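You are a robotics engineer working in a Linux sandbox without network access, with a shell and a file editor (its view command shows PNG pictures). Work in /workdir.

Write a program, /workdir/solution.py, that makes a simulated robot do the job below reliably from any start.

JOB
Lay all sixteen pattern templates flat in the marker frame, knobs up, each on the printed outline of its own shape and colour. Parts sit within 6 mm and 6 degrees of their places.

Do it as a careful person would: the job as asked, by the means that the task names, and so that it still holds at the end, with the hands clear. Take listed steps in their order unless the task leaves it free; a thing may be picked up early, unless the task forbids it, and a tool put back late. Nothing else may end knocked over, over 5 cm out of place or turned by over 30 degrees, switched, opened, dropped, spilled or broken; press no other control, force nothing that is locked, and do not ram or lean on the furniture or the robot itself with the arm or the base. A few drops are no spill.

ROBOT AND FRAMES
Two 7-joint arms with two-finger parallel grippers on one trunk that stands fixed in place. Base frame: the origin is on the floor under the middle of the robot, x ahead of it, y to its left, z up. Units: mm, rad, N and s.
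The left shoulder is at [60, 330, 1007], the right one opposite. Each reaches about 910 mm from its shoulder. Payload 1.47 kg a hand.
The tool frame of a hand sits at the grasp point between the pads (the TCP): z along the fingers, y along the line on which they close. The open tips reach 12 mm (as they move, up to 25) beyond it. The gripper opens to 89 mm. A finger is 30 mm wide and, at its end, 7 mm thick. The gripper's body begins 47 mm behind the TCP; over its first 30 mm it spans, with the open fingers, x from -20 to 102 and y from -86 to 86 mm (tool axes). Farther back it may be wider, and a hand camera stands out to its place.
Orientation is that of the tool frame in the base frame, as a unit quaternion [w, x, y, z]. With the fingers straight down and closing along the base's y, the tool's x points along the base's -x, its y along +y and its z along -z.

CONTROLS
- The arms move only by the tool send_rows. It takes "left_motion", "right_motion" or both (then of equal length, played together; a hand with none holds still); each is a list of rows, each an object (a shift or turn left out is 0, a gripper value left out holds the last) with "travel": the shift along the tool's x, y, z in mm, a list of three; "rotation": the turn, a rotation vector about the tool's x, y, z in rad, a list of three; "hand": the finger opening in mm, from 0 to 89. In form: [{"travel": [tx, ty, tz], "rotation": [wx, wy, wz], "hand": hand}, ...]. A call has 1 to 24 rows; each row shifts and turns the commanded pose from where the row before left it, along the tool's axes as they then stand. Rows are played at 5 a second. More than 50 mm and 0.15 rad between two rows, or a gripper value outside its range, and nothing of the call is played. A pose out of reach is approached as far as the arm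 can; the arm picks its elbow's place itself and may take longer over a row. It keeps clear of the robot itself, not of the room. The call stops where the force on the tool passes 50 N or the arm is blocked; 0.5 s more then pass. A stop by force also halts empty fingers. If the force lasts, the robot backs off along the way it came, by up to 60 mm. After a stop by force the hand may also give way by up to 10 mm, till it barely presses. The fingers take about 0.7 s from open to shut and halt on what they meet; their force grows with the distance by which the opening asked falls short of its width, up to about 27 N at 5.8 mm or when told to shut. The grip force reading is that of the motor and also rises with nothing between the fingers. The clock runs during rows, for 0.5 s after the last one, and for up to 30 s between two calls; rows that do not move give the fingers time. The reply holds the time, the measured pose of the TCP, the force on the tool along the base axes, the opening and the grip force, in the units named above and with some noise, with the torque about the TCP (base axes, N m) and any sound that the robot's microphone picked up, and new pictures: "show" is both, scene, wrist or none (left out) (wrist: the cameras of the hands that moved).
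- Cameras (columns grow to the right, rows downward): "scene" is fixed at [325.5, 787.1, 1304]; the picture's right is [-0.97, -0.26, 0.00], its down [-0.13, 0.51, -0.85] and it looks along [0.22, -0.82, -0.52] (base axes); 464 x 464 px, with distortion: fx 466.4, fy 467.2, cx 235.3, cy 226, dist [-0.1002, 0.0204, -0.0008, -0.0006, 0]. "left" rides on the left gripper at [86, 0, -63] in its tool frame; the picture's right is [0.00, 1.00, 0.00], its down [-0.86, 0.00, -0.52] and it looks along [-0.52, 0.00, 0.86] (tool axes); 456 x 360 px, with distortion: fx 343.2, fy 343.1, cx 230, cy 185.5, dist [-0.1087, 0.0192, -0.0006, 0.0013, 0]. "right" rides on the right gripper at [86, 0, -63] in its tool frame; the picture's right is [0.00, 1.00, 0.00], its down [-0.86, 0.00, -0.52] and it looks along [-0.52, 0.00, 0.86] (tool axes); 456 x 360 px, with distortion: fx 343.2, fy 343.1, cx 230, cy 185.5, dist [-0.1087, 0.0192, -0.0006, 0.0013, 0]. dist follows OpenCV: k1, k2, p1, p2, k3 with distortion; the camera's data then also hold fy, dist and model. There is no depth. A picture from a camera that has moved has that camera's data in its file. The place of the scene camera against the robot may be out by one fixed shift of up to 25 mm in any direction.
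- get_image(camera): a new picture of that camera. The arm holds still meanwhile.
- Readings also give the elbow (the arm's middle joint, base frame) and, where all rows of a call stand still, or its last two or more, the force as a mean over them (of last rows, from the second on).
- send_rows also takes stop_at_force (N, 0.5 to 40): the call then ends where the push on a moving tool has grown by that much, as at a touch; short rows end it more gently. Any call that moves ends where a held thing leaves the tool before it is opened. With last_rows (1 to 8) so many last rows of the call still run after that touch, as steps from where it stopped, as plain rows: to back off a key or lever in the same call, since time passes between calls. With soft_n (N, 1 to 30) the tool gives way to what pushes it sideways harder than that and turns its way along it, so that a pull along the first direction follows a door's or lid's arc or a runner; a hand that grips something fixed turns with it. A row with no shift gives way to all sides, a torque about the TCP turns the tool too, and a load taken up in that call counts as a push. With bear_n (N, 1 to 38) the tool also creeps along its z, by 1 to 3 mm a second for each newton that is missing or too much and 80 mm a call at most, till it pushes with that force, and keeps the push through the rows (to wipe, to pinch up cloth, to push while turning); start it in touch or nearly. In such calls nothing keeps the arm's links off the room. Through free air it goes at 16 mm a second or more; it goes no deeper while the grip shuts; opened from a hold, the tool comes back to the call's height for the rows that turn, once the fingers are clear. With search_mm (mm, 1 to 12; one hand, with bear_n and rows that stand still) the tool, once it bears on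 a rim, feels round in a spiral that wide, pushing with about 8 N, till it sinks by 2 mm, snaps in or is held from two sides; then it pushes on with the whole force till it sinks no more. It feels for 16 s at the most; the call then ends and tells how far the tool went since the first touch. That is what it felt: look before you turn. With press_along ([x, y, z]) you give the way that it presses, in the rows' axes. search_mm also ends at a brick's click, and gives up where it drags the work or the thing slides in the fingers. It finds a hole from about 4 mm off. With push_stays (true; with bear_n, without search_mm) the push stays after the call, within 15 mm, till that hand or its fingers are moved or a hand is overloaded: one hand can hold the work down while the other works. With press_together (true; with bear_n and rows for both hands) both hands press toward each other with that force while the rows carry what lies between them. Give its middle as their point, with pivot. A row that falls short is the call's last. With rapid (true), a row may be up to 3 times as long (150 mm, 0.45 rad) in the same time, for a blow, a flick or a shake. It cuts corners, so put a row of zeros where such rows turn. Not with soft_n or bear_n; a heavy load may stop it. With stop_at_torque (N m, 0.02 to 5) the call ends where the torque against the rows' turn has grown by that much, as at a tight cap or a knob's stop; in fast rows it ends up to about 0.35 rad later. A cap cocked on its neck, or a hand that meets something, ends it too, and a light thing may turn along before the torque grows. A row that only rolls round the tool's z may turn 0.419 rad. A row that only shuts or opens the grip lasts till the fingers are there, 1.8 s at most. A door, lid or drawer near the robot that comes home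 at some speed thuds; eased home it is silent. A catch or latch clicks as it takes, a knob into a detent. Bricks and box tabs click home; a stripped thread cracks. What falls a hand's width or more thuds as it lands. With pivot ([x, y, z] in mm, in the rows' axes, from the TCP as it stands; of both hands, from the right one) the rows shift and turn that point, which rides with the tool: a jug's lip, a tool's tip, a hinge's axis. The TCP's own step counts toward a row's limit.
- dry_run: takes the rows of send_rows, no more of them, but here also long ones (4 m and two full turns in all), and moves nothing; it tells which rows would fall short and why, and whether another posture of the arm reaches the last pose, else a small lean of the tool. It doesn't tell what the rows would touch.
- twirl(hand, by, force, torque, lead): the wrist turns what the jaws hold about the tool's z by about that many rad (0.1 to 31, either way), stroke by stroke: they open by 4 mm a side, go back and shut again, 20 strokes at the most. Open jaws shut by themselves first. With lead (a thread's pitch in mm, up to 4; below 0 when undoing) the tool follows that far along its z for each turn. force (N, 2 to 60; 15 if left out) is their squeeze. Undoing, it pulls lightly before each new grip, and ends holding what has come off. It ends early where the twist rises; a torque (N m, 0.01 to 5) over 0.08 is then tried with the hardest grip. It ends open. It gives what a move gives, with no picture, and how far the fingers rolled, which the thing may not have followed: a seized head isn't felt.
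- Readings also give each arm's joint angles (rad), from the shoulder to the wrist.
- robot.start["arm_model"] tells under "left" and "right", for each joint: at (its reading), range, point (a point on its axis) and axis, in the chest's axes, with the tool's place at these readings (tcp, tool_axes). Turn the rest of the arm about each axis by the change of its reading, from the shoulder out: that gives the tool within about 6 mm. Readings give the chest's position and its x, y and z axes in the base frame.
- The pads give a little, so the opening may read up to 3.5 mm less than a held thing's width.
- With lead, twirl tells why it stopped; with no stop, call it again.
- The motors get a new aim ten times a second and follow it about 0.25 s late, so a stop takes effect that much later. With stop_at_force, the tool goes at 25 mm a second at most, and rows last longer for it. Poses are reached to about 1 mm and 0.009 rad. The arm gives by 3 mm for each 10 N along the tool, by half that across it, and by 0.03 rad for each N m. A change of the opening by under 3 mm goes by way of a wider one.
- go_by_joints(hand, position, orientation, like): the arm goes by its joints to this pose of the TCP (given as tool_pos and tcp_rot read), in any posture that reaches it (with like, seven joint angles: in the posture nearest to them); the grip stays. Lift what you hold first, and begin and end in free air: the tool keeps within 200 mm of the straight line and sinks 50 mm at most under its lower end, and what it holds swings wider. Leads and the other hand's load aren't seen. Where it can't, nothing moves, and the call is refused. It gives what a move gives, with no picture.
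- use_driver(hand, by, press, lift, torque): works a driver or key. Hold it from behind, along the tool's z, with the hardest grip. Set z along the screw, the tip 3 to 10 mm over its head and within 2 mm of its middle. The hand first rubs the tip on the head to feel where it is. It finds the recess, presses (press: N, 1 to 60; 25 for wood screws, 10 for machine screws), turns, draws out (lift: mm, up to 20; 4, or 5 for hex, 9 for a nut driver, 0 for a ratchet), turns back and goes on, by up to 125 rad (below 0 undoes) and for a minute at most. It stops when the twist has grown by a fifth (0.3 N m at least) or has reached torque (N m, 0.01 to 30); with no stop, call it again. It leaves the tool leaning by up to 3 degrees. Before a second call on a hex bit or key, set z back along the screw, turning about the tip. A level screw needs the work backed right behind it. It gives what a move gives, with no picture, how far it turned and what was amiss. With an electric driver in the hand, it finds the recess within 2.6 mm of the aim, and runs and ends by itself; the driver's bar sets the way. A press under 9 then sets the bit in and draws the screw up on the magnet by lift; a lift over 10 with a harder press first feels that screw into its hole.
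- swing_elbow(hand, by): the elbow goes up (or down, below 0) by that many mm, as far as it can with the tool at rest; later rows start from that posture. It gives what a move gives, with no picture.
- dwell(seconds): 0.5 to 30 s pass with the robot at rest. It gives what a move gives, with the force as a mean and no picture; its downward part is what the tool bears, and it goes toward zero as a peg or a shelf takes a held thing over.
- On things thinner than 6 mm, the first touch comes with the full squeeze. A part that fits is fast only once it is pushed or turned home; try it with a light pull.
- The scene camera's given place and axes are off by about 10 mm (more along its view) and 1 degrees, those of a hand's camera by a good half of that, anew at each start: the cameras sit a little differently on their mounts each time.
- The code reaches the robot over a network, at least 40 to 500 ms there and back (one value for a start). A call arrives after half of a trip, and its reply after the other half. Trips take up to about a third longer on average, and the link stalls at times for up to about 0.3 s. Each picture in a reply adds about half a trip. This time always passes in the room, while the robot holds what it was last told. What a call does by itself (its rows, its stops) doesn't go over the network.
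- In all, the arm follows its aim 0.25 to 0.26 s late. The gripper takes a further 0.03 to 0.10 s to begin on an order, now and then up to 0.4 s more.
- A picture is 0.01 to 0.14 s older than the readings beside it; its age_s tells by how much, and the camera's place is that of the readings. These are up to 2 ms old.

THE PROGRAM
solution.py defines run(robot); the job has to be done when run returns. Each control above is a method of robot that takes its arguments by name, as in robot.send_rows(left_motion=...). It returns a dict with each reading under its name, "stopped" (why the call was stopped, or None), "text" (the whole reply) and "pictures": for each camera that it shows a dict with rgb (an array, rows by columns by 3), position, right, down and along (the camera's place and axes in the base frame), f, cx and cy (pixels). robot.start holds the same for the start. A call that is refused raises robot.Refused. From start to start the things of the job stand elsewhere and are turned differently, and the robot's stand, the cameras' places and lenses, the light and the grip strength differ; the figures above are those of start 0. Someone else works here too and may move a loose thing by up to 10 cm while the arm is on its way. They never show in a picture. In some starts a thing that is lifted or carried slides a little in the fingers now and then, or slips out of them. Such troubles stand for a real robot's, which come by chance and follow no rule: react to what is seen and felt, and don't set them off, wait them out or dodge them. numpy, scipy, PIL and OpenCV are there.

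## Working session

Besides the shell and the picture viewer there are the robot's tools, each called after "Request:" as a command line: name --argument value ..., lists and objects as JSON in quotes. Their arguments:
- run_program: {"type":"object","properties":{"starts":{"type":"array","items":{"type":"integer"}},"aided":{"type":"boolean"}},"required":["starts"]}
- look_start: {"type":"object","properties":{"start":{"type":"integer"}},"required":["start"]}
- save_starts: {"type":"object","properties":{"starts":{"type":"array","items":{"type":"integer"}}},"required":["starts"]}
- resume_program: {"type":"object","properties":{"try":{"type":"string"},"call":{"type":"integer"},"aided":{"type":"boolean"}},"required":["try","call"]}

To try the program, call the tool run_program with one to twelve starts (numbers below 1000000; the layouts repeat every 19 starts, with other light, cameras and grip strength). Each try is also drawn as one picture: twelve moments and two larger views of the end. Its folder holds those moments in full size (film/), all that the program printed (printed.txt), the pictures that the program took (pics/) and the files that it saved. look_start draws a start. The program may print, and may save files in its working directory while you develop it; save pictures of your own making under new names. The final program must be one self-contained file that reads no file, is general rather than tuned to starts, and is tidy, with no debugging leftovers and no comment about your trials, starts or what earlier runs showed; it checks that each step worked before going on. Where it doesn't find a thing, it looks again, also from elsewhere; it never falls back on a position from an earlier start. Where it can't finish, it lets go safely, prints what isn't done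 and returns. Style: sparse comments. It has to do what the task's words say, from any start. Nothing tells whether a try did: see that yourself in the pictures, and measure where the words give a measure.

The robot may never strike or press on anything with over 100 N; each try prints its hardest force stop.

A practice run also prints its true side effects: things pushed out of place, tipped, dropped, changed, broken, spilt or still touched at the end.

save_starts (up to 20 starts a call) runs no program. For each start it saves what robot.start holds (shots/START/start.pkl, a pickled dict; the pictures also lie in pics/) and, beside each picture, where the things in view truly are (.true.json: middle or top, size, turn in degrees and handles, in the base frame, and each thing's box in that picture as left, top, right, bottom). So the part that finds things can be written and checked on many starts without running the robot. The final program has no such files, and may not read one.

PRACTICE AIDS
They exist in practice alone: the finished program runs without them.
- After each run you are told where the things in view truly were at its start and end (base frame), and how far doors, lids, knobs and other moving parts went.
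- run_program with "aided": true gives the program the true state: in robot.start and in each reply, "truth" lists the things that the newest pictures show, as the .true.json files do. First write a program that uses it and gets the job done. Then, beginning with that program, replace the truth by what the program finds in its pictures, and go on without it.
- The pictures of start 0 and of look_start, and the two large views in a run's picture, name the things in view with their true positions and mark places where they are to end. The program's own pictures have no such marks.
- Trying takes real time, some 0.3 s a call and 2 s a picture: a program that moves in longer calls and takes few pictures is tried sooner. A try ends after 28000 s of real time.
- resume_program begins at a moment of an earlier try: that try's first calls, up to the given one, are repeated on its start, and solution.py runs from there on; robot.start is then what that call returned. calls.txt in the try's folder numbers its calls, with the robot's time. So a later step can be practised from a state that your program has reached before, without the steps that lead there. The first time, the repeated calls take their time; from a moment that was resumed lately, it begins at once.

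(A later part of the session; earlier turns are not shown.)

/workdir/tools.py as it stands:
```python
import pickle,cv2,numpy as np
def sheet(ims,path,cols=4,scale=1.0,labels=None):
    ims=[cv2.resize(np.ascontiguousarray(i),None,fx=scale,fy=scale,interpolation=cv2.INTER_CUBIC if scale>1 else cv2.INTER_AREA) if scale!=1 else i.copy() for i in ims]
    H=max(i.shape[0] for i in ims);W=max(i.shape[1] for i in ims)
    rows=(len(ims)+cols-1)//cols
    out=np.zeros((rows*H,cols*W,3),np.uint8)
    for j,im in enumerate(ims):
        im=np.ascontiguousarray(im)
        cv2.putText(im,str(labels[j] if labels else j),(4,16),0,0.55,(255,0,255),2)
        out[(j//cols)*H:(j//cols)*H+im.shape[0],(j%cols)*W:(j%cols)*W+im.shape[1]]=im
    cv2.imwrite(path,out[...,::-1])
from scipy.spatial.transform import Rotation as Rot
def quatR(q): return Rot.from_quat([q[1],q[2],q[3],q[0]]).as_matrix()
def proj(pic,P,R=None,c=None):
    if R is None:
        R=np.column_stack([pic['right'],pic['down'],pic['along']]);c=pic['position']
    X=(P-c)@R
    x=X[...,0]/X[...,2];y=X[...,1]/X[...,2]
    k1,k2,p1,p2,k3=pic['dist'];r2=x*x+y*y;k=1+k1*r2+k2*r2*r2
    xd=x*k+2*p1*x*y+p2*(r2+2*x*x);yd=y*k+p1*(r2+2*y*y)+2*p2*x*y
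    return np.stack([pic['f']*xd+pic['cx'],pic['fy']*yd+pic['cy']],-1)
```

```bash
cd /workdir && cat src/p6_run.py; cat build.sh recorder.py fliphook.py ed.py
```

```text
# ---------------------------------------------------------------- a template in the fingers

class Hold:
    """A template's pose in the tool, followed by comparing with the picture taken as it was gripped."""

    CELL, PATCH = 0.4, 10
    SLIPS = ((0.15, 0.1, 0.05, 0.001, 0.001, 0.12), (0.15, 0.1, 3, 0.002, 0.004, 0.12), (3, 0.3, 3, 0.004, 0.05, 0.12))
    PLAN = raised(np.stack(np.meshgrid(*[np.arange(-125, 126) * CELL] * 2), -1), PLATE)

    def __init__(self, shape, grip):
        self.shape, self.T = shape, inv(squared(grip))

    def learn(self, view, piece, solids):
        z = unit((inv(view.tool) @ piece.T)[:3, 2] * (1, 0, 1))
        y = unit(np.cross(z, view.tool[:3, :3].T @ piece.T[:3, 0]))
        knob = apply(inv(view.tool) @ piece.T, UP * 16) * (1, 0, 1)
        self.T = pose(knob - 16 * z, np.column_stack([np.cross(y, z), y, z]))
        unsure = tilt_of(piece.T) > 1e-3
        fit = self.fit(view, lambda T, reach: piece_marks(view, T, self.shape, solids, reach),
                       (0.7, 0.25, 0.02 + 0.2 * unsure, 0.002, 0.001 + 0.01 * unsure, 0.02), (2.5, 1.2, 1.0))
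        d = inv(view.tool @ self.T) @ fit.T
        log("   hold", fit.found, fit.tried, self.axes().T @ d[:3, 3], np.degrees(self.axes().T @ rotvec(d)))
        self.T = inv(view.tool) @ fit.T
        self.plan = self.plate(view, fit.T)
        points = self.PLAN.reshape(-1, 3)
        plate, knob = self.shape.solids(fit.T)
        free = (plate.distance(apply(fit.T, points - UP)) < -0.9) & view.visible(apply(fit.T, points), [knob], 1.0)
        free = cv2.erode(free.reshape(self.plan.shape).astype(np.uint8), disc(1.4 * self.PATCH), borderValue=0)
        free &= cv2.cornerMinEigenVal(self.plan, 9) > 0.002
        letters = cv2.goodFeaturesToTrack(self.plan, 8, 0.1, self.PATCH, mask=free, blockSize=9)
        self.letters = [] if letters is None else letters[:, 0].astype(int)

    def axes(self):
        closing = self.T[1, :3]
        return np.column_stack([np.cross(closing, UP), closing, UP])

    def fit(self, view, measure, spread, reaches):
        return Fit(view.tool @ self.T, measure, spread, reaches, axes=self.axes())

    def plate(self, view, T):
        return brightness(view.sample(view.project(apply(T, self.PLAN)))).astype(np.float32)

    def letter_marks(self, view, T, reach):
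        h, far = self.PATCH, int(reach / self.CELL) + 2
        seen = np.pad(self.plate(view, T), far, "edge")
        points, found = [], []
        for u, v in self.letters:
            match = cv2.matchTemplate(seen[v - h:v + h + 2 * far + 1, u - h:u + h + 2 * far + 1],
                                      self.plan[v - h:v + h + 1, u - h:u + h + 1], cv2.TM_CCOEFF_NORMED)
            _, best, _, (i, j) = cv2.minMaxLoc(match)
            if best > 0.8 and 0 < min(i, j) and max(i, j) < 2 * far:
                a, c = match[(j, j - 1), (i - 1, i)], match[(j, j + 1), (i + 1, i)]
                shift = np.array([i, j]) - far + 0.5 * (a - c) / np.minimum(a - 2 * best + c, -1e-9)
                points += [self.PLAN[v, u]] * 2
                found += [self.PLAN[v, u] + raised(shift * self.CELL, 0.0)] * 2
        count = len(points)
        return Marks(view, np.reshape(points, (-1, 3)), np.tile(np.eye(2), (count // 2, 1)),
                     view.project(apply(T, np.reshape(found, (-1, 3)))), np.full(count, 0.2),
                     2 * len(self.letters), far)

    def follow(self, view, solids):
        """Takes account of any slip; tells whether the picture shows the template in the fingers."""
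        def measure(T, reach):
            marks = piece_marks(view, T, self.shape, solids, reach)
            for m in marks:
                m.sigma = np.hypot(m.sigma, 0.45)
            return marks + [self.letter_marks(view, T, reach)]

        fit = self.fit(view, measure, (0.1, 0.1, 0.05, 0.001, 0.001, 0.002), (1.2, 0.7))
        log("   grip", fit.found, fit.tried, len(self.letters))
        seen = fit.share > 0.55 and fit.found >= 8
        for spread in self.SLIPS:
            slid = self.fit(view, measure, spread, (8, 4, 2, 1, 0.7))
            d = inv(view.tool @ self.T) @ slid.T
            log("   slip", slid.found, slid.tried, self.axes().T @ d[:3, 3], np.degrees(self.axes().T @ rotvec(d)))
            seen |= slid.share > 0.6 and slid.found >= 10
            if slid.share > fit.share + 0.06 + 2 / (fit.tried + 1) and (inv(view.tool @ self.T) @ slid.T)[2, 3] < 0.8:
                fit = slid
        if seen:
            self.T = inv(view.tool) @ fit.T
        return seen


# ---------------------------------------------------------------- the job

class Job:
    def __init__(self, robot):
        self.bench = Bench(robot)
        self.planner = Planner(self.bench)
        self.hold, self.last_seen = None, np.zeros(3)

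    @property
    def held(self):
        return self.hold.T

    def follow_hand(self, arm, piece):
        piece.T = arm.tool @ self.held

    def load(self, piece):
        return apply(self.held, np.vstack([solid.corners for solid in piece.shape.solids(np.eye(4))]))

    def lift_height(self, tool, piece):
        return self.bench.room(piece).top + 9 - apply(tool, self.load(piece))[:, 2].min()

    def check_place(self, piece, view):
        """Measures a template from close by, together with the earlier pictures while they agree."""
        bench, solids = self.bench, self.bench.solids(piece)
        for views, spread in (([view] + piece.views[:3], (3, 3, 5, 0.1, 0.1, 0.1)), ([view], (6, 6, 1, 0.03, 0.03, 0.2))):
            fit = fit_piece(piece.shape, piece.T, views, solids, spread, (6, 3, 1.5, 0.8))
            log("   place", fit.found, fit.tried, fit.share_in(view), (fit.T - piece.T)[:3, 3], np.degrees(tilt_of(fit.T)))
            if fit.share_in(view) > 0.65 and fit.share > 0.6:
                piece.T, piece.views = fit.T, views
                bench.settle(piece)
                return
        raise Retry("the template is not where it was")

    def pick(self, arm, piece, grip):
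        bench = self.bench
        tool = piece.T @ grip
        gap, width = (LOOSE, PLATE) if is_pinch(grip) else (OPEN, 2 * KNOB)
        if way_in_slack(bench.room(piece), tool[None], gap)[0] < -3:
            raise Retry("no room for the fingers")
        arm.move(backed(tool), backed(tool, 32), gap=None if gap == OPEN else gap)
        arm.trim(backed(tool, 32), 1.2)
        if not arm.feel(backed(tool, 6)) or not arm.feel(tool, step=2.0):
            log("   touched", (inv(tool) @ arm.tool)[:3, 3])
            if (inv(tool) @ arm.tool)[2, 3] < -4.5:
                raise Retry("the fingers met something above the template")
            arm.move(shifted(arm.aim, UP * 1.5))
        arm.grip(0, show="wrist")
        log("   gripped", arm.gap, (inv(tool) @ arm.tool)[:3, 3])
        if not arm.holds() or not -3.5 < arm.gap - width < 3 + 6 * is_pinch(grip):
            raise Retry("the fingers missed the template")
        self.hold = Hold(piece.shape, grip)
        if not is_pinch(grip):
            self.hold.learn(arm.view(), piece, bench.solids(piece))
        piece.slot, piece.views = None, []
        up = shifted(arm.aim, UP * self.lift_height(arm.aim, piece))
        arm.move(shifted(arm.aim, (-1, 0, 8)), shifted(up, (-4, 0, 0)))

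    def check_grip(self, arm, piece, view):
        """Measures how the template sits in the fingers."""
        if not arm.holds():
            raise Retry("the template left the fingers")
        if not self.hold.follow(view, [s for s in self.bench.solids(piece) if s.colour]):
            raise Retry("the template was not seen in the fingers")
        self.follow_hand(arm, piece)

    def bring(self, arm, piece, target):
        tool = target @ inv(self.held)
        hover = shifted(tool, UP * self.lift_height(tool, piece))
        arm.carry(hover, self.bench.room(piece), self.load(piece), tool)
        if not arm.holds():
            raise Retry("the template left the fingers")

    def release(self, arm, piece):
        self.follow_hand(arm, piece)
        self.hold = None
        arm.grip(LOOSE)
        tool = arm.aim
        arm.move(backed(tool, 12), backed(tool, 30), backed(tool))
        arm.send([arm.aim], OPEN, show="wrist")
        return arm.view()

    def tool_for(self, place, height):
        return shifted(self.bench.frame @ place, UP * height) @ inv(self.held)

    def held_place(self, arm):
        return inv(self.bench.frame) @ arm.tool @ self.held

    def report(self, arm, name, place):
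        d = self.held_place(arm)
        log("   " + name, (d - place)[:3, 3], np.degrees(rotvec(inv(place) @ d)), arm.force)

    def insert(self, arm, entry):
        """Lowers a template between its neighbours; tells whether it came down on the floor."""
        if not arm.feel(self.tool_for(entry, 9)):
            self.report(arm, "blocked high", entry)
            return False
        arm.trim(self.tool_for(entry, 8))
        self.report(arm, "over", entry)
        touched = not arm.feel(self.tool_for(entry, -4), 2.5, 1.2)
        self.report(arm, "down" if self.held_place(arm)[2, 3] < 2.4 else "blocked", entry)
        return touched and self.held_place(arm)[2, 3] < 2.4

    def pack(self, arm, rest, toward):
        """Slides a template over the floor till it is no longer short of its place."""
        height = self.held_place(arm)[2, 3] + 0.5
        for _ in range(4):
            arm.aim = arm.tool
            arm.move(self.tool_for(shifted(rest, (*0.4 * toward, 0)), height))
            self.report(arm, "packed", rest)
            short = (rest - self.held_place(arm))[:2, 3]
            if (short * toward < 0.35).all() and abs(short).max() < 1.0:
                break

    def lay(self, arm, piece, slot, turn):
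        bench, turn = self.bench, level((0, 0, 0), turn)
        self.bring(arm, piece, bench.frame @ slot.T @ turn)
        for attempt in range(4):
            view = arm.look()
            self.check_grip(arm, piece, view)
            if not bench.track_frame([view]):
                raise Retry("the frame is not where it was")
            entry, rest = (place @ turn for place in self.planner.berths(slot))
            entry = shifted(entry, (*self.planner.random.normal(0, 0.3 * attempt, 2), 0))
            tool = bench.frame @ entry @ inv(self.held)
            if way_in_slack(bench.room(piece), tool[None], LOOSE)[0] < -8:
                raise Retry("no room for the fingers in the frame")
            arm.move(shifted(tool, UP * (arm.aim[2, 3] - tool[2, 3])))
            if self.insert(arm, entry):
                break
            arm.move(shifted(arm.aim, UP * self.lift_height(arm.aim, piece)))
        else:
            raise Retry("the template did not go in")
        self.pack(arm, rest, np.sign(slot.pack))
        view = self.release(arm, piece)
        piece.T = level((*piece.T[:2, 3], bench.floor), yaw_of(piece.T))
        bench.track_frame([view])
        fit = fit_piece(piece.shape, piece.T, [view], bench.solids(piece), FLAT, (2.5, 1.2, 0.7))
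        log("   lies", fit.found, fit.tried, (inv(bench.frame @ rest) @ fit.T)[:3, 3], np.degrees(yaw_of(inv(bench.frame @ rest) @ fit.T)))
        piece.T, piece.views = fit.T, [view]
        piece.slot = bench.slot_of(piece)
        if fit.share < 0.55 or piece.slot is not slot:
            raise Retry("the template does not lie on its outline")
        for other in bench.laid():
            if other is not piece and np.linalg.norm((other.T - piece.T)[:2, 3]) < 110:
                fit = fit_piece(other.shape, other.T, [view], bench.solids(other), np.multiply(FLAT, 0.2), (1.5, 0.7))
                other.T = fit.T if fit.share > 0.6 else other.T

    def set_down(self, arm, piece, rest):
        """Sets a template down at a free place; tells whether it did."""
        grip = inv(self.held)
        target = rest @ tipped(piece.shape, grip)
        self.bring(arm, piece, target)
        tool = target @ grip
        if arm.feel(shifted(tool, UP * 5)):
            arm.feel(shifted(tool, UP * -8), 3.0, 1.5)
        log("   set down", (arm.tool - tool)[:3, 3])
        if arm.tool[2, 3] > tool[2, 3] + 9:
            arm.move(shifted(arm.aim, UP * self.lift_height(arm.aim, piece)))
            return False
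        view = self.release(arm, piece)
        piece.T = level((*piece.T[:2, 3], rest[2, 3]), yaw_of(piece.T))
        self.check_place(piece, view)
        return True

    def put_aside(self, arm, piece):
        """Frees the hand: at a free place if one can be reached, else gently where it is."""
        bench = self.bench
        try:
            arm.move(shifted(arm.aim, UP * max(0, self.lift_height(arm.aim, piece))))
            for rest in self.planner.ways_to_rest(arm, piece, inv(self.held))[:3]:
                if self.set_down(arm, piece, rest):
                    return
        except Retry as trouble:
            log("  while putting aside:", trouble)
        if self.hold and arm.holds():
            arm.feel(shifted(arm.aim, UP * (bench.table + 20 - arm.aim[2, 3])), step=3.0)
            self.release(arm, piece)

    def recover(self, arm, piece):
        """After a step that failed: frees the hand, draws it back and looks again."""
        bench, troubled = self.bench, (arm.tool @ self.held if self.hold else piece.T)[:3, 3]
        if self.hold and arm.holds():
            self.put_aside(arm, piece)
        if self.hold:
            self.follow_hand(arm, piece)
            self.hold = None
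        arm.grip(OPEN)
        if arm.tool[2, 3] < bench.floor + 70:
            arm.move(backed(arm.aim, 15), backed(arm.aim, 55))
        log("  looking round", piece.T[:3, 3])
        self.last_seen = piece.T[:3, 3]
        bench.inspect(self.last_seen)
        if np.linalg.norm((self.last_seen - troubled)[:2]) > 70:
            bench.inspect(troubled)

    def make(self, move):
        arm, piece = move.arm, move.piece
        log(piece.shape.name, arm.name, "slot", SLOTS.index(move.slot) if move.slot else move.rest[:3, 3], "lean", np.degrees(np.arcsin(move.grip[2, 0])), "cost", move.cost)
        try:
            self.check_place(piece, self.bench.take(arm, backed(piece.T @ move.grip)))
            if piece.slot:
                return
            self.pick(arm, piece, move.grip)
            if move.slot:
                self.lay(arm, piece, move.slot, move.turn)
            else:
                piece.failures += 0.5
                if not self.set_down(arm, piece, move.rest):
                    raise Retry("the resting place is taken")
        except Retry as trouble:
            log("  TROUBLE:", trouble)
            piece.failures += 1
            self.recover(arm, piece)

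    def work(self):
        bench, sweeps = self.bench, 0
        bench.survey()
        for _ in range(90):
            try:
                if not bench.open_slots():
                    bench.update(bench.look_at_frame())
                    if not bench.open_slots():
                        return
                move = self.planner.next_move(patient=sweeps < 2)
                if move:
                    self.make(move)
                elif sweeps < 4:
                    sweeps += 1
                    log("SWEEP")
                    bench.look_again(50.0 * (sweeps % 3 - 1), self.last_seen)
                else:
                    raise GiveUp("no template for them was found within reach")
            except Retry as trouble:
                log("  TROUBLE outside a move:", trouble)
        raise GiveUp("too many steps failed")

    def stand_clear(self):
        for arm in self.bench.arms:
            try:
                if self.hold and arm.holds():
                    arm.feel(shifted(arm.aim, UP * (self.bench.table + 20 - arm.aim[2, 3])), step=3.0)
                    arm.grip(OPEN)
                    arm.move(backed(arm.aim))
                if np.linalg.norm(arm.aim[:3, 3] - arm.home[:3, 3]) > 30:
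                    arm.travel(arm.home, self.bench.room())
            except Retry as trouble:
                print(f"The {arm.name} arm did not get back to its side: {trouble}.")


def run(robot):
    job = Job(robot)
    try:
        job.work()
        print("All sixteen templates lie flat on their outlines.")
    except (GiveUp, Retry, robot.Refused) as trouble:
        print("Not laid:", ", ".join(slot.shape.name for slot in job.bench.open_slots()), f"({trouble}).")
    job.stand_clear()
cd /workdir; cat src/p*.py recorder.py | sed "s/^DROP = 0.0/DROP = ${1:-0.0}/" > solution.py; python -c "import solution" && python -m pyflakes solution.py 2>/dev/null


import pickle as _pickle, time as _time
_run = run
np.set_printoptions(suppress=True, linewidth=200, precision=2)
_LOG = []
def log(*a):
    _LOG.append(f'{len(REC.log)} ' + ' '.join(str(np.round(x, 2) if isinstance(x, (float, np.floating, np.ndarray)) else x) for x in a))
    if ('TROUBLE' in _LOG[-1] and 'practice' not in _LOG[-1]) or 'SWEEP' in _LOG[-1]: print(_LOG[-1][:80])
class _Rec:
    def __init__(s, robot):
        s._r = robot; s.log = []; s.start = robot.start; s.Refused = robot.Refused
    def __getattr__(s, k):
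        f = getattr(s._r, k)
        def call(**kw):
            try: r = f(**kw)
            except s._r.Refused as e:
                s.log.append((k, kw, {'refused': str(e), 'pictures': {}})); log('REFUSED', k, e); raise
            s.log.append((k, kw, r))
            if r.get('stopped') and 'stop_at_force' not in kw: log('STOPPED', r['stopped'])
            return r
        return call
CTX = []
def _watch(name):
    f = getattr(Job, name)
    def g(s, *a):
        global JOB
        JOB = s
        b = s.bench
        piece = [x for x in a if isinstance(x, Piece)][0]
        e = dict(kind=name, n=len(REC.log), shape=piece.shape.name, T0=piece.T.copy(), held0=s.hold and s.hold.T, frame=b.frame,
                 others=[(p.shape.name, p.T) for p in b.pieces if p is not piece])
        try: return f(s, *a)
        finally:
            e.update(T=piece.T.copy(), held=s.hold and s.hold.T, n1=len(REC.log)); CTX.append(e)
    setattr(Job, name, g)
for _n in ('check_place', 'check_grip', 'release', 'pick'): _watch(_n)
JOB = None
DROP = 0.0
_carry, _send, _rng = Arm.carry, Arm.send, np.random.default_rng()
def carry(s, *a):
    s.dropping = JOB.hold and _rng.random() < DROP and not getattr(JOB, 'dropped', {}).get(len(JOB.bench.laid()))
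    try: _carry(s, *a)
    finally: s.dropping = False
def send(s, path, gap=None, **o):
    if getattr(s, 'dropping', False):
        ks = [k for k in range(2, len(path) - 4) if within(JOB.bench.frame, FRAME_OUTER + 10, apply(path[k] @ JOB.held, UP))]
        if ks:
            k = _rng.choice(ks); first = max(0, k + 4 - 24)
            if first and not _send(s, path[:first]): return False
            rows = s.rows(path[first:k + 4]); rows[k - first - 1]['hand'] = 28.0
            s.read(s.robot.send_rows(**{s.name + '_motion': rows})); s.aim = s.tool if s.reply['stopped'] else path[k + 3]
            JOB.dropped = {len(JOB.bench.laid()): 1}; JOB.hold.T = inv(s.tool) @ path[k + 1] @ JOB.held
            raise Retry('practice drop')
    return _send(s, path, gap, **o)
Arm.carry, Arm.send = carry, send
_update = Bench.update
def update(s, views):
    e = dict(kind='update', n=len(REC.log), views=[v.n for v in views], before=[(p.shape.name, p.T, p.slot and SLOTS.index(p.slot)) for p in s.pieces], frame=s.frame)
    try: _update(s, views)
    finally: e['after'] = [(p.shape.name, p.T, p.slot and SLOTS.index(p.slot)) for p in s.pieces]; CTX.append(e)
Bench.update = update
_view = Arm.view
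def view(s):
    v = _view(s); v.n = len(REC.log); return v
Arm.view = view
def run(robot):
    global REC
    REC = rec = _Rec(robot)
    t = _time.time()
    try: _run(rec)
    finally:
        pics = {}
        for i, (k, kw, r) in enumerate(rec.log):
            for h, p in r['pictures'].items(): pics[i, h] = cv2.imencode('.png', p['rgb'])[1]; p['rgb'] = None
        keys = list(pics)
        for j in range(0, len(keys), 80): _pickle.dump({k: pics[k] for k in keys[j:j + 80]}, open(f'pix{j // 80}.pkl', 'wb'))
        _pickle.dump(dict(start=robot.start, log=rec.log), open('log.pkl', 'wb'))
        if JOB: _pickle.dump(dict(ctx=CTX, mounts={a.name: (a.mount, a.gains) for a in JOB.bench.arms}, frame=JOB.bench.frame, board=JOB.bench.board, wall=JOB.bench.wall,
            final=[(p.shape.name, p.T) for p in JOB.bench.pieces]), open('ctx.pkl', 'wb'))
        print(len(rec.log), 'calls', f'real {_time.time() - t:.0f} s')
        open('log.txt', 'w').write('\n'.join(_LOG) + f'\nreal {_time.time() - t:.0f} s cpu {_time.process_time():.0f}\n')

_make = Job.make
def make(job, move):
    b, piece, rng = job.bench, move.piece, _rng
    done = job.__dict__.setdefault('flipped', set())
    if not move.slot or move.slot in done or piece.shape.area > 4000 or rng.random() > FLIP: return _make(job, move)
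    done.add(move.slot)
    taking = job.planner.costs(piece.T @ GRIPS, b.room(piece), OPEN) + np.where(LEANS < -0.7, 2 * (LEANS > -0.9), np.inf)
    if not np.isfinite(taking.min()): return _make(job, move)
    a, az, le = np.unravel_index(taking.argmin(), taking.shape); arm = b.arms[a]; grip = GRIPS[az, le]
    try:
        job.check_place(piece, b.take(arm, backed(piece.T @ grip)))
        job.pick(arm, piece, grip)
        for k in range(300):
            p = apply(b.frame, np.r_[rng.uniform(-1, 1, 2) * (FRAME_INNER + (30, -10)), 0])
            if b.room().to_wall(p) < 90: continue
            tool = pose((*p[:2], b.floor + 45 + k % 5 * 8), tool_turn(rng.uniform(-1.5, 1.5), np.radians(70)))
            tool = shifted(tool, (*(p - (tool @ job.held)[:3, 3])[:2], 0))
            if arm.kinematics.solve(tool)[1][0] > 0.05 and b.room(piece).slack(tool, OPEN)[0] > 5 and tool[1, 3] * arm.side > -200 and b.room(piece).clearance(tool[None], job.load(piece))[0] > 5:
                arm.carry(tool, b.room(piece), job.load(piece), tool)
                arm.grip(50); job.follow_hand(arm, piece); job.hold = None
                arm.move(shifted(backed(arm.aim, 30), UP * 60))
                log('FLIP', piece.shape.name, piece.T[:3, 3])
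                break
    except Retry as trouble:
        log('  TROUBLE in practice', trouble)
    job.recover(arm, piece)
Job.make = make
FLIP = 0.7
def sub(p,*pairs):
    s=open(p).read()
    for a,b in pairs:
        assert s.count(a)==1,(p,a,s.count(a))
        s=s.replace(a,b)
    open(p,'w').write(s)
def span(p,a,b,new):
    s=open(p).read();i=s.index(a);j=s.index(b,i) if b else len(s)
    open(p,'w').write(s[:i]+new+s[j:])
```

```bash
cd /workdir && cat t22.py t25.py t3.py ev.py lg.py st.py; ls runs | tail -40; du -sh runs; df -h /workdir | tail -1
```

```text
# replays the first update after a call: t22.py RUN:n ...
from ctxlib import *
import dev
def bench_at(r,n):
    L,C,view=loadrun(r);st=pickle.load(open(f'runs/{r}/log.pkl','rb'))['start']
    e=[e for e in C['ctx'] if e['kind']=='update' and e['n']>int(n)][0]
    B=Bench(FakeRobot(st));B.frame,B.board,B.wall=e['frame'],C['board'],C['wall'];B.floor=B.frame[2,3]
    for name,T,k in e['before']:
        p=Piece(SHAPES[name],T);p.slot=None if k is None else SLOTS[k];B.pieces.append(p)
    return B,[view(k) for k in e['views']]
if __name__=='__main__':
    _log=dev.log;dev.log=lambda *a:None if a[0].strip() in('laid','frame') else _log(*a)
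    ims=[]
    for a in sys.argv[1:]:
        print('==',a);B,V=bench_at(*a.split(':'));old=list(B.pieces);t=time.time();B.update(V)
        print('   n',len(B.pieces),'laid',len(B.laid()),round(time.time()-t,1))
        for p in B.pieces:
            if p not in old and not p.slot:
                ims.append(np.vstack([overlay(v,p.shape,p.T,half=55,k=2) for v in (p.views*3)[:3]]))
    if ims: cv2.imwrite('v/a.png',np.hstack(ims)[...,::-1])
# search and plan the turn-over after each FLIP
from fl import *
import dev
for r in sys.argv[1:]:
    r,*only=r.split(':')
    F,C=flips(r);st=pickle.load(open(f'runs/{r}/log.pkl','rb'))['start']
    for n,name,p,e,V in F:
        if only and str(n) not in only: continue
        have=lambda k:sum(x[0]==name for x in e[k])
        if have('after')>have('before'): continue
        B=Bench(FakeRobot(st));B.frame,B.board,B.wall=e['frame'],C['board'],C['wall'];B.floor=B.frame[2,3]
        for nm,T,k in e['after']:
            q=Piece(SHAPES[nm],T);q.slot=None if k is None else SLOTS[k];B.pieces.append(q)
        t=time.time();q=search(SHAPES[name],V,B.solids(),B.room().solids,np.r_[p[:2],740])
        print(r,n,name,round(time.time()-t,1),q and (round(q.misfit,2),apply(q.T,UP*11.5),round(np.degrees(tilt_of(q.T)))))
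        if q:
            B.pieces.append(q);t=time.time();m=Planner(B).aside(q)
            if m.arm:
                tool=q.T@m.grip;g=squared(m.grip);down=m.rest@tipped(q.shape,g)@g
                print('     ',round(time.time()-t,1),m.arm.name,round(m.cost,1),'z',tool[:3,2],'sq',g[2,:3],'tip',apply(m.grip,UP*FINGERTIP),apply(g,UP*FINGERTIP),'down',down[:3,3],down[:3,2],round(np.degrees(tilt_of(tipped(q.shape,g)))))
            else: print('      NO MOVE')
from dev import *
import dev
dev.DEBUG=len(sys.argv)<4
for i in map(int,sys.argv[1:]):
    st,V,F=calibrated(i)
    t=time.time()
    m=Map(V,752,2)
    b=spot_board(m,np.radians(np.arange(-5,5.1,0.5)));w=spot_wall(Map(V,740,1.5),F[0,3]+110)
    t1=time.time()
    P=find_pieces(V,[],rim_solids(F),740,lambda p:p[0]<w[1]+20 and abs(p[1]-b[1][1])<600 and p[0]>w[1]-470)
    print(i,'board',round(b[0]),b[1]-F[:2,3],np.degrees(b[2]).round(1),'wall',np.round(w,3),'n',len(P),round(t1-t,1),round(time.time()-t1,1))
    tr=truth(i)[1:]
    for p in P:
        c=apply(p.T,np.array([0,0,11.5]))
        k=min(tr,key=lambda k:np.linalg.norm(np.array(k['centre'])-c))
        d=np.linalg.norm(np.array(k['centre'])-c)
        zt=k["foot_top_z"][0]; zz=apply(p.T,raised(p.shape.outline,0.))[:,2].min()
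        bad=(d<12 and abs(zz-zt)>2.5) or d<12 and not k['name'].startswith(p.shape.name) or d<12 and abs(np.degrees(tilt_of(p.T))-k["tilt"])>3 or p.misfit>2.0
        if dev.DEBUG or bad: print('   ',p.shape.name,p.T[:3,3],'yaw',np.degrees(yaw_of(p.T)).round(1),'tilt',np.degrees(tilt_of(p.T)).round(1),'mis',round(p.misfit,2),round(p.fit.share,2),'|',(k['name'][:-9],k["yaw"],k["tilt"],zt) if d<12 else '')
    pickle.dump((b,w,[(p.shape.name,p.T) for p in P]),open(f'cal/p{i}.pkl','wb'))
# events of a stress run
import sys,glob,re
for d in sorted(glob.glob(f'runs/{sys.argv[1]}' + '*' * ('start' not in sys.argv[1]))):
    print('==',d);on=False
    for l in open(d+'/log.txt'):
        l=re.sub(r'(\d)\.\d+',r'\1',re.sub(r' +',' ',l.strip())) if 'search' not in l else re.sub(r' +',' ',l.strip())
        mv=re.match(r'\d+ (orange|teal) ',l);on|=bool(mv) or 'FLIP' in l
        if on and (any(k in l for k in('FLIP','TROUBLE','SWEEP','found','set down','touched','blocked','putting','REFUSED')) or ('search' in l and 'None' not in l) or (mv and 'slot [' in l)): print(l[:100])
# condensed log: one line per move, details only where something is off
import sys,glob,re
import numpy as np
def nums(s): return [float(x) for x in re.findall(r'-?\d+\.?\d*(?:e-?\d+)?',s)]
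for d in sorted(glob.glob(f'runs/{sys.argv[1]}' + '*' * ('start' not in sys.argv[1]))):
    L=open(d+'/log.txt').read().split('\n');print('==',d,[l for l in L if l.startswith('real')])
    blocks=[[]]
    for l in L:
        if re.match(r'\d+ (orange|teal) ',l): blocks.append([])
        blocks[-1].append(l)
    for l in blocks[0]:
        if 'calib' in l or 'no view' in l or 'REFUSED' in l: print(l[:150])
    print('found',sum('found' in l for l in blocks[0]))
    for b in blocks[1:]:
        odd=[];g=[l for l in b if ' grip ' in l]
        for l in b[1:]:
            n=nums(l)
            if any(k in l for k in('TROUBLE','blocked','touched','STOPPED','REFUSED','SWEEP','unknown','found','not conf','no view','putting','set down')): odd.append(l)
            elif ' hold ' in l and (n[1]<0.55*n[2] or max(map(abs,n[3:6]))>1.5 or abs(n[8])>1.5): odd.append(l)
            elif ' down ' in l and not -1.5<n[3]<1.5: odd.append(l)
            elif ' lies ' in l and (n[1]<0.65*n[2] or max(map(abs,n[3:5]))>1.6 or abs(n[6])>1.5): odd.append(l)
            elif ' place ' in l and (n[3]<0.8 or max(map(abs,n[4:7]))>1.5): odd.append(l)
            elif ' frame ' in l and (n[1]<0.7*n[2] or max(map(abs,n[3:5]))>1.2): odd.append(l)
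            elif ' berths ' in l and n[3]<0.9: odd.append(l)
            elif ' laid ' in l and (n[3]>0.6 or n[4]>1.8 or n[5]<0.7*n[6]): odd.append(l)
        for i,l in enumerate(b):
            if ' grip ' in l and nums(l)[1]<0.66*nums(l)[2]: odd+=[l,max(b[i+1:i+4],key=lambda l:nums(l)[1]/max(nums(l)[2],1))]
        if odd or 'slot [' in b[0] or nums(b[0])[-1]>2:
            print(b[0][:110])
            for l in sorted(odd,key=lambda l:nums(l)[0]): print('    ',re.sub(r' +',' ',l)[:130])
import sys,glob,re
import numpy as np
np.set_printoptions(suppress=True,precision=2,linewidth=170)
def nums(s): return [float(x) for x in re.findall(r'-?\d+\.?\d*(?:e-?\d+)?',s)]
for r in sys.argv[1:]:
    L=sum((open(d+'/log.txt').read().split('\n') for d in sorted(glob.glob(f'runs/{r}*'))),[])
    g=lambda k:np.array([nums(l) for l in L if f' {k} ' in l and 'set down' not in l])
    a=g('lies');print(r,'lies',len(a),'xy',np.percentile(np.hypot(a[:,3],a[:,4]),[50,90,98,100]),'yaw',np.percentile(abs(a[:,6]),[50,90,98,100]))
    print(' entry gap',np.percentile([nums(l)[3] for l in L if ' berths ' in l],[0,2,10,50]),'down z',np.percentile(g('down')[:,3],[0,2,50,98,100]),'packs',len(g('packed')))
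    print(' blocked z',sorted(round(nums(l)[3],1) for l in L if ' blocked' in l))
008_start7
008_start9
009_start10
009_start11
009_start13
009_start14
009_start15
009_start16
009_start17
009_start18
010_start1
011_start0
011_start2
011_start5
011_start8
012_start1
012_start10
012_start11
012_start3
012_start4
012_start6
012_start7
012_start9
013_start12
013_start13
013_start14
013_start15
013_start16
013_start17
015_start19
016_start1
016_start2
016_start3
016_start4
017_start10
017_start5
017_start6
017_start7
017_start8
017_start9
1.3G	runs
/dev/vda        252G  2.9G   79G   4% /
```

```bash
cd /workdir && python ev.py 017_start6 | tail -70
```

```text
== runs/017_start6
105 FLIP orange band [539 54 814]
115 found orange band [557 62 762] -64 3 0
126 TROUBLE: practice drop
136 found orange band [617 83 763] -140 4 0
170 FLIP orange zip facing [401 -42 812]
180 found orange zip facing [405 -59. 765] -134 0 0
286 FLIP orange tab [608 68 829]
298 search orange tab [569.43 69.58 778.66] 124.38 1.28
298 orange tab left slot [517 153 752] lean 0 cost 44
311 set down [ 0 -0 0]
325 TROUBLE: practice drop
333 found orange tab [490 132 759] 41 25 0
367 TROUBLE: practice drop
375 found orange tab [423 143 758 ] 21 20 0
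388 FLIP orange tab [434 -76 818]
397 search orange tab [478.95 -96.62 764.97] 0.67 2.67
399 TROUBLE: the template is not where it was
408 TROUBLE: the template is not where it was
417 TROUBLE: the template is not where it was
426 TROUBLE: the template is not where it was
435 TROUBLE: the template is not where it was
444 TROUBLE: the template is not where it was
453 TROUBLE: the template is not where it was
460 SWEEP
510 SWEEP
573 FLIP teal gusset [561 53 806]
582 search teal gusset [544.2 79.53 776.75] 117.78 1.16
582 teal gusset right slot [532 168 752] lean 0 cost 45
595 set down [ 1 -0 -2 ]
660 blocked [0 0 4] [-0 -0 -0] [ 0 0 -0]
674 REFUSED go_by_joints it found no way there; nothing moved
678 REFUSED go_by_joints it found no way there; nothing moved
680 REFUSED go_by_joints it found no way there; nothing moved
682 REFUSED go_by_joints it found no way there; nothing moved
684 REFUSED go_by_joints it found no way there; nothing moved
686 REFUSED go_by_joints it found no way there; nothing moved
688 REFUSED go_by_joints it found no way there; nothing moved
691 REFUSED go_by_joints it found no way there; nothing moved
694 TROUBLE in practice the arm fell short
735 TROUBLE in practice practice drop
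744 found teal band [461 134 762] -83 13 0
778 FLIP teal flap [482 23 820]
787 search teal flap [480.34 28. 784.17] 126.77 1.9
787 teal flap right slot [517 183 752] lean 0 cost 44
798 TROUBLE: stopped in row 17 (right hand): the held thing left the tool; the commanded pose is now
807 found teal flap [531 140 752] -3 0 0
875 SWEEP
925 SWEEP
```

```bash
cd /workdir && cp -r src src_017 && cat dev.py ctxlib.py | head -90 && python t22.py 017_start6:388 017_start5:327
```

```text
import pickle,sys,time,glob
from tools import sheet,quatR
for f in sorted(glob.glob('/workdir/src/p*.py')): exec(compile(open(f).read(),f,'exec'))
np.set_printoptions(suppress=True,linewidth=170,precision=2)
def mkview(r,h):
    return View(r['pictures'][h],pose(r[h+'_tool_pos'],quatR(r[h+'_tcp_rot'])),r[h+'_finger_gap'])
def truth(i):
    th={}
    for c in ['scene','left','right']:
        import json
        for t in json.load(open(f'/workdir/shots/{i%19}/pics/000_{c}.true.json'))['things']: th[(t['name'],tuple(t['centre']))]=t
    return list(th.values())
import re,os
def rundir(i): return [d for d in sorted(glob.glob(f'/workdir/runs/00[789]_start{i}'))][-1]
def survey(i):
    L=pickle.load(open(rundir(i)+'/log.pkl','rb'))
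    out=[(h,mkview(L['start'],h)) for h in('left','right')]
    for k,kw,r in L['log']:
        for h in r['pictures']: out.append((h,mkview(r,h)))
    first=out[:4]
    gains={h:72/mat_shade([v for g,v in first if g==h]) for h in('left','right')}
    m0=pose(CAMERA[:3,:3].T@CAMERA[:3,3])
    for h,v in out: v.calibrate(m0,gains[h]); v.hand=h
    return L['start'],[v for h,v in out],gains
def calibrated(i):
    st,V,gains=survey(i)
    F,M=pickle.load(open(f'/workdir/cal/{i}.pkl','rb'))
    for v in V: v.calibrate(M[v.hand],gains[v.hand])
    return st,V,F
def log(*a):
    print(*[np.round(x,2) if isinstance(x,(float,np.floating,np.ndarray)) else x for x in a])
class FakeRobot:
    def __init__(s,st): s.start=st
def bench_of(i):
    st=pickle.load(open(f'/workdir/shots/{i}/start.pkl','rb'))
    F,M=pickle.load(open(f'/workdir/cal/{i}.pkl','rb'));b,w,P=pickle.load(open(f'/workdir/cal/p{i}.pkl','rb'))
    B=Bench(FakeRobot(st));B.frame=F;B.floor=F[2,3];B.board=level((*b[1],752),b[2]);B.wall=(w[1]+6,w[2])
    B.pieces=[Piece(SHAPES[n],T) for n,T in P]
    for p in B.pieces:
        if tilt_of(p.T)<0.06: p.T=level((*p.T[:2,3],752 if within(B.board,BOARD_HALF,p.T[:3,3]) else 740),yaw_of(p.T))
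    return B
from dev import *
def loadrun(r):
    d=glob.glob(f'runs/{r}' + '*' * ('start' not in r))[0]
    L=pickle.load(open(d+'/log.pkl','rb'))['log'];C=pickle.load(open(d+'/ctx.pkl','rb'))
    X={}
    for f in glob.glob(d+'/pix*.pkl'): X.update(pickle.load(open(f,'rb')))
    def view(n):
        r=L[n-1][2];h=list(r['pictures'])[0]
        if X: r=dict(r,pictures={h:dict(r['pictures'][h],rgb=cv2.imdecode(X[n-1,h],1))})
        v=mkview(r,h);v.calibrate(*C['mounts'][h]);v.hand=h;return v
    return L,C,view
def osolids(e,rim=True): return [s for n,T in e['others'] for s in SHAPES[n].solids(T)]+(rim_solids(e['frame']) if rim else [])
def overlay(v,shape,T,marks=(),half=60,k=4,centre=None):
    c=v.project(apply(T,UP*10)) if centre is None else centre
    M=np.array([[k,0,(half-c[0])*k],[0,k,(half-c[1])*k]],float)
    im=cv2.warpAffine((255*(np.clip(v.rgb,0,255)/255)**0.6).astype(np.uint8),M,(2*half*k,2*half*k),flags=cv2.INTER_CUBIC)
    f=lambda p:np.rint((p*k+M[:,2])*8).astype(np.int32)
    a=np.linspace(0,2*np.pi,40);ring=np.stack([np.cos(a),np.sin(a)],1)
    for o,z in((shape.rim,0.),(shape.rim,PLATE),(ring*KNOB,PLATE),(ring*KNOB,HEIGHT)):
        for p in f(v.project(apply(T,raised(o,z)))): cv2.circle(im,tuple(p),8,(255,255,0),-1,cv2.LINE_AA,3)
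    for m in marks:
        for p in f(m.pixel): cv2.circle(im,tuple(p),12,(0,255,255),-1,cv2.LINE_AA,3)
    return im
== 017_start6:388
   n 15 laid 7 1.0
== 017_start5:327
   unknown [609.99 -32.34 778.24] orange 2.81 orange tab 1
   found orange tab [615.81 -32.23 754.88] 88.13 19.59 2.44
   n 16 laid 6 1.4
```

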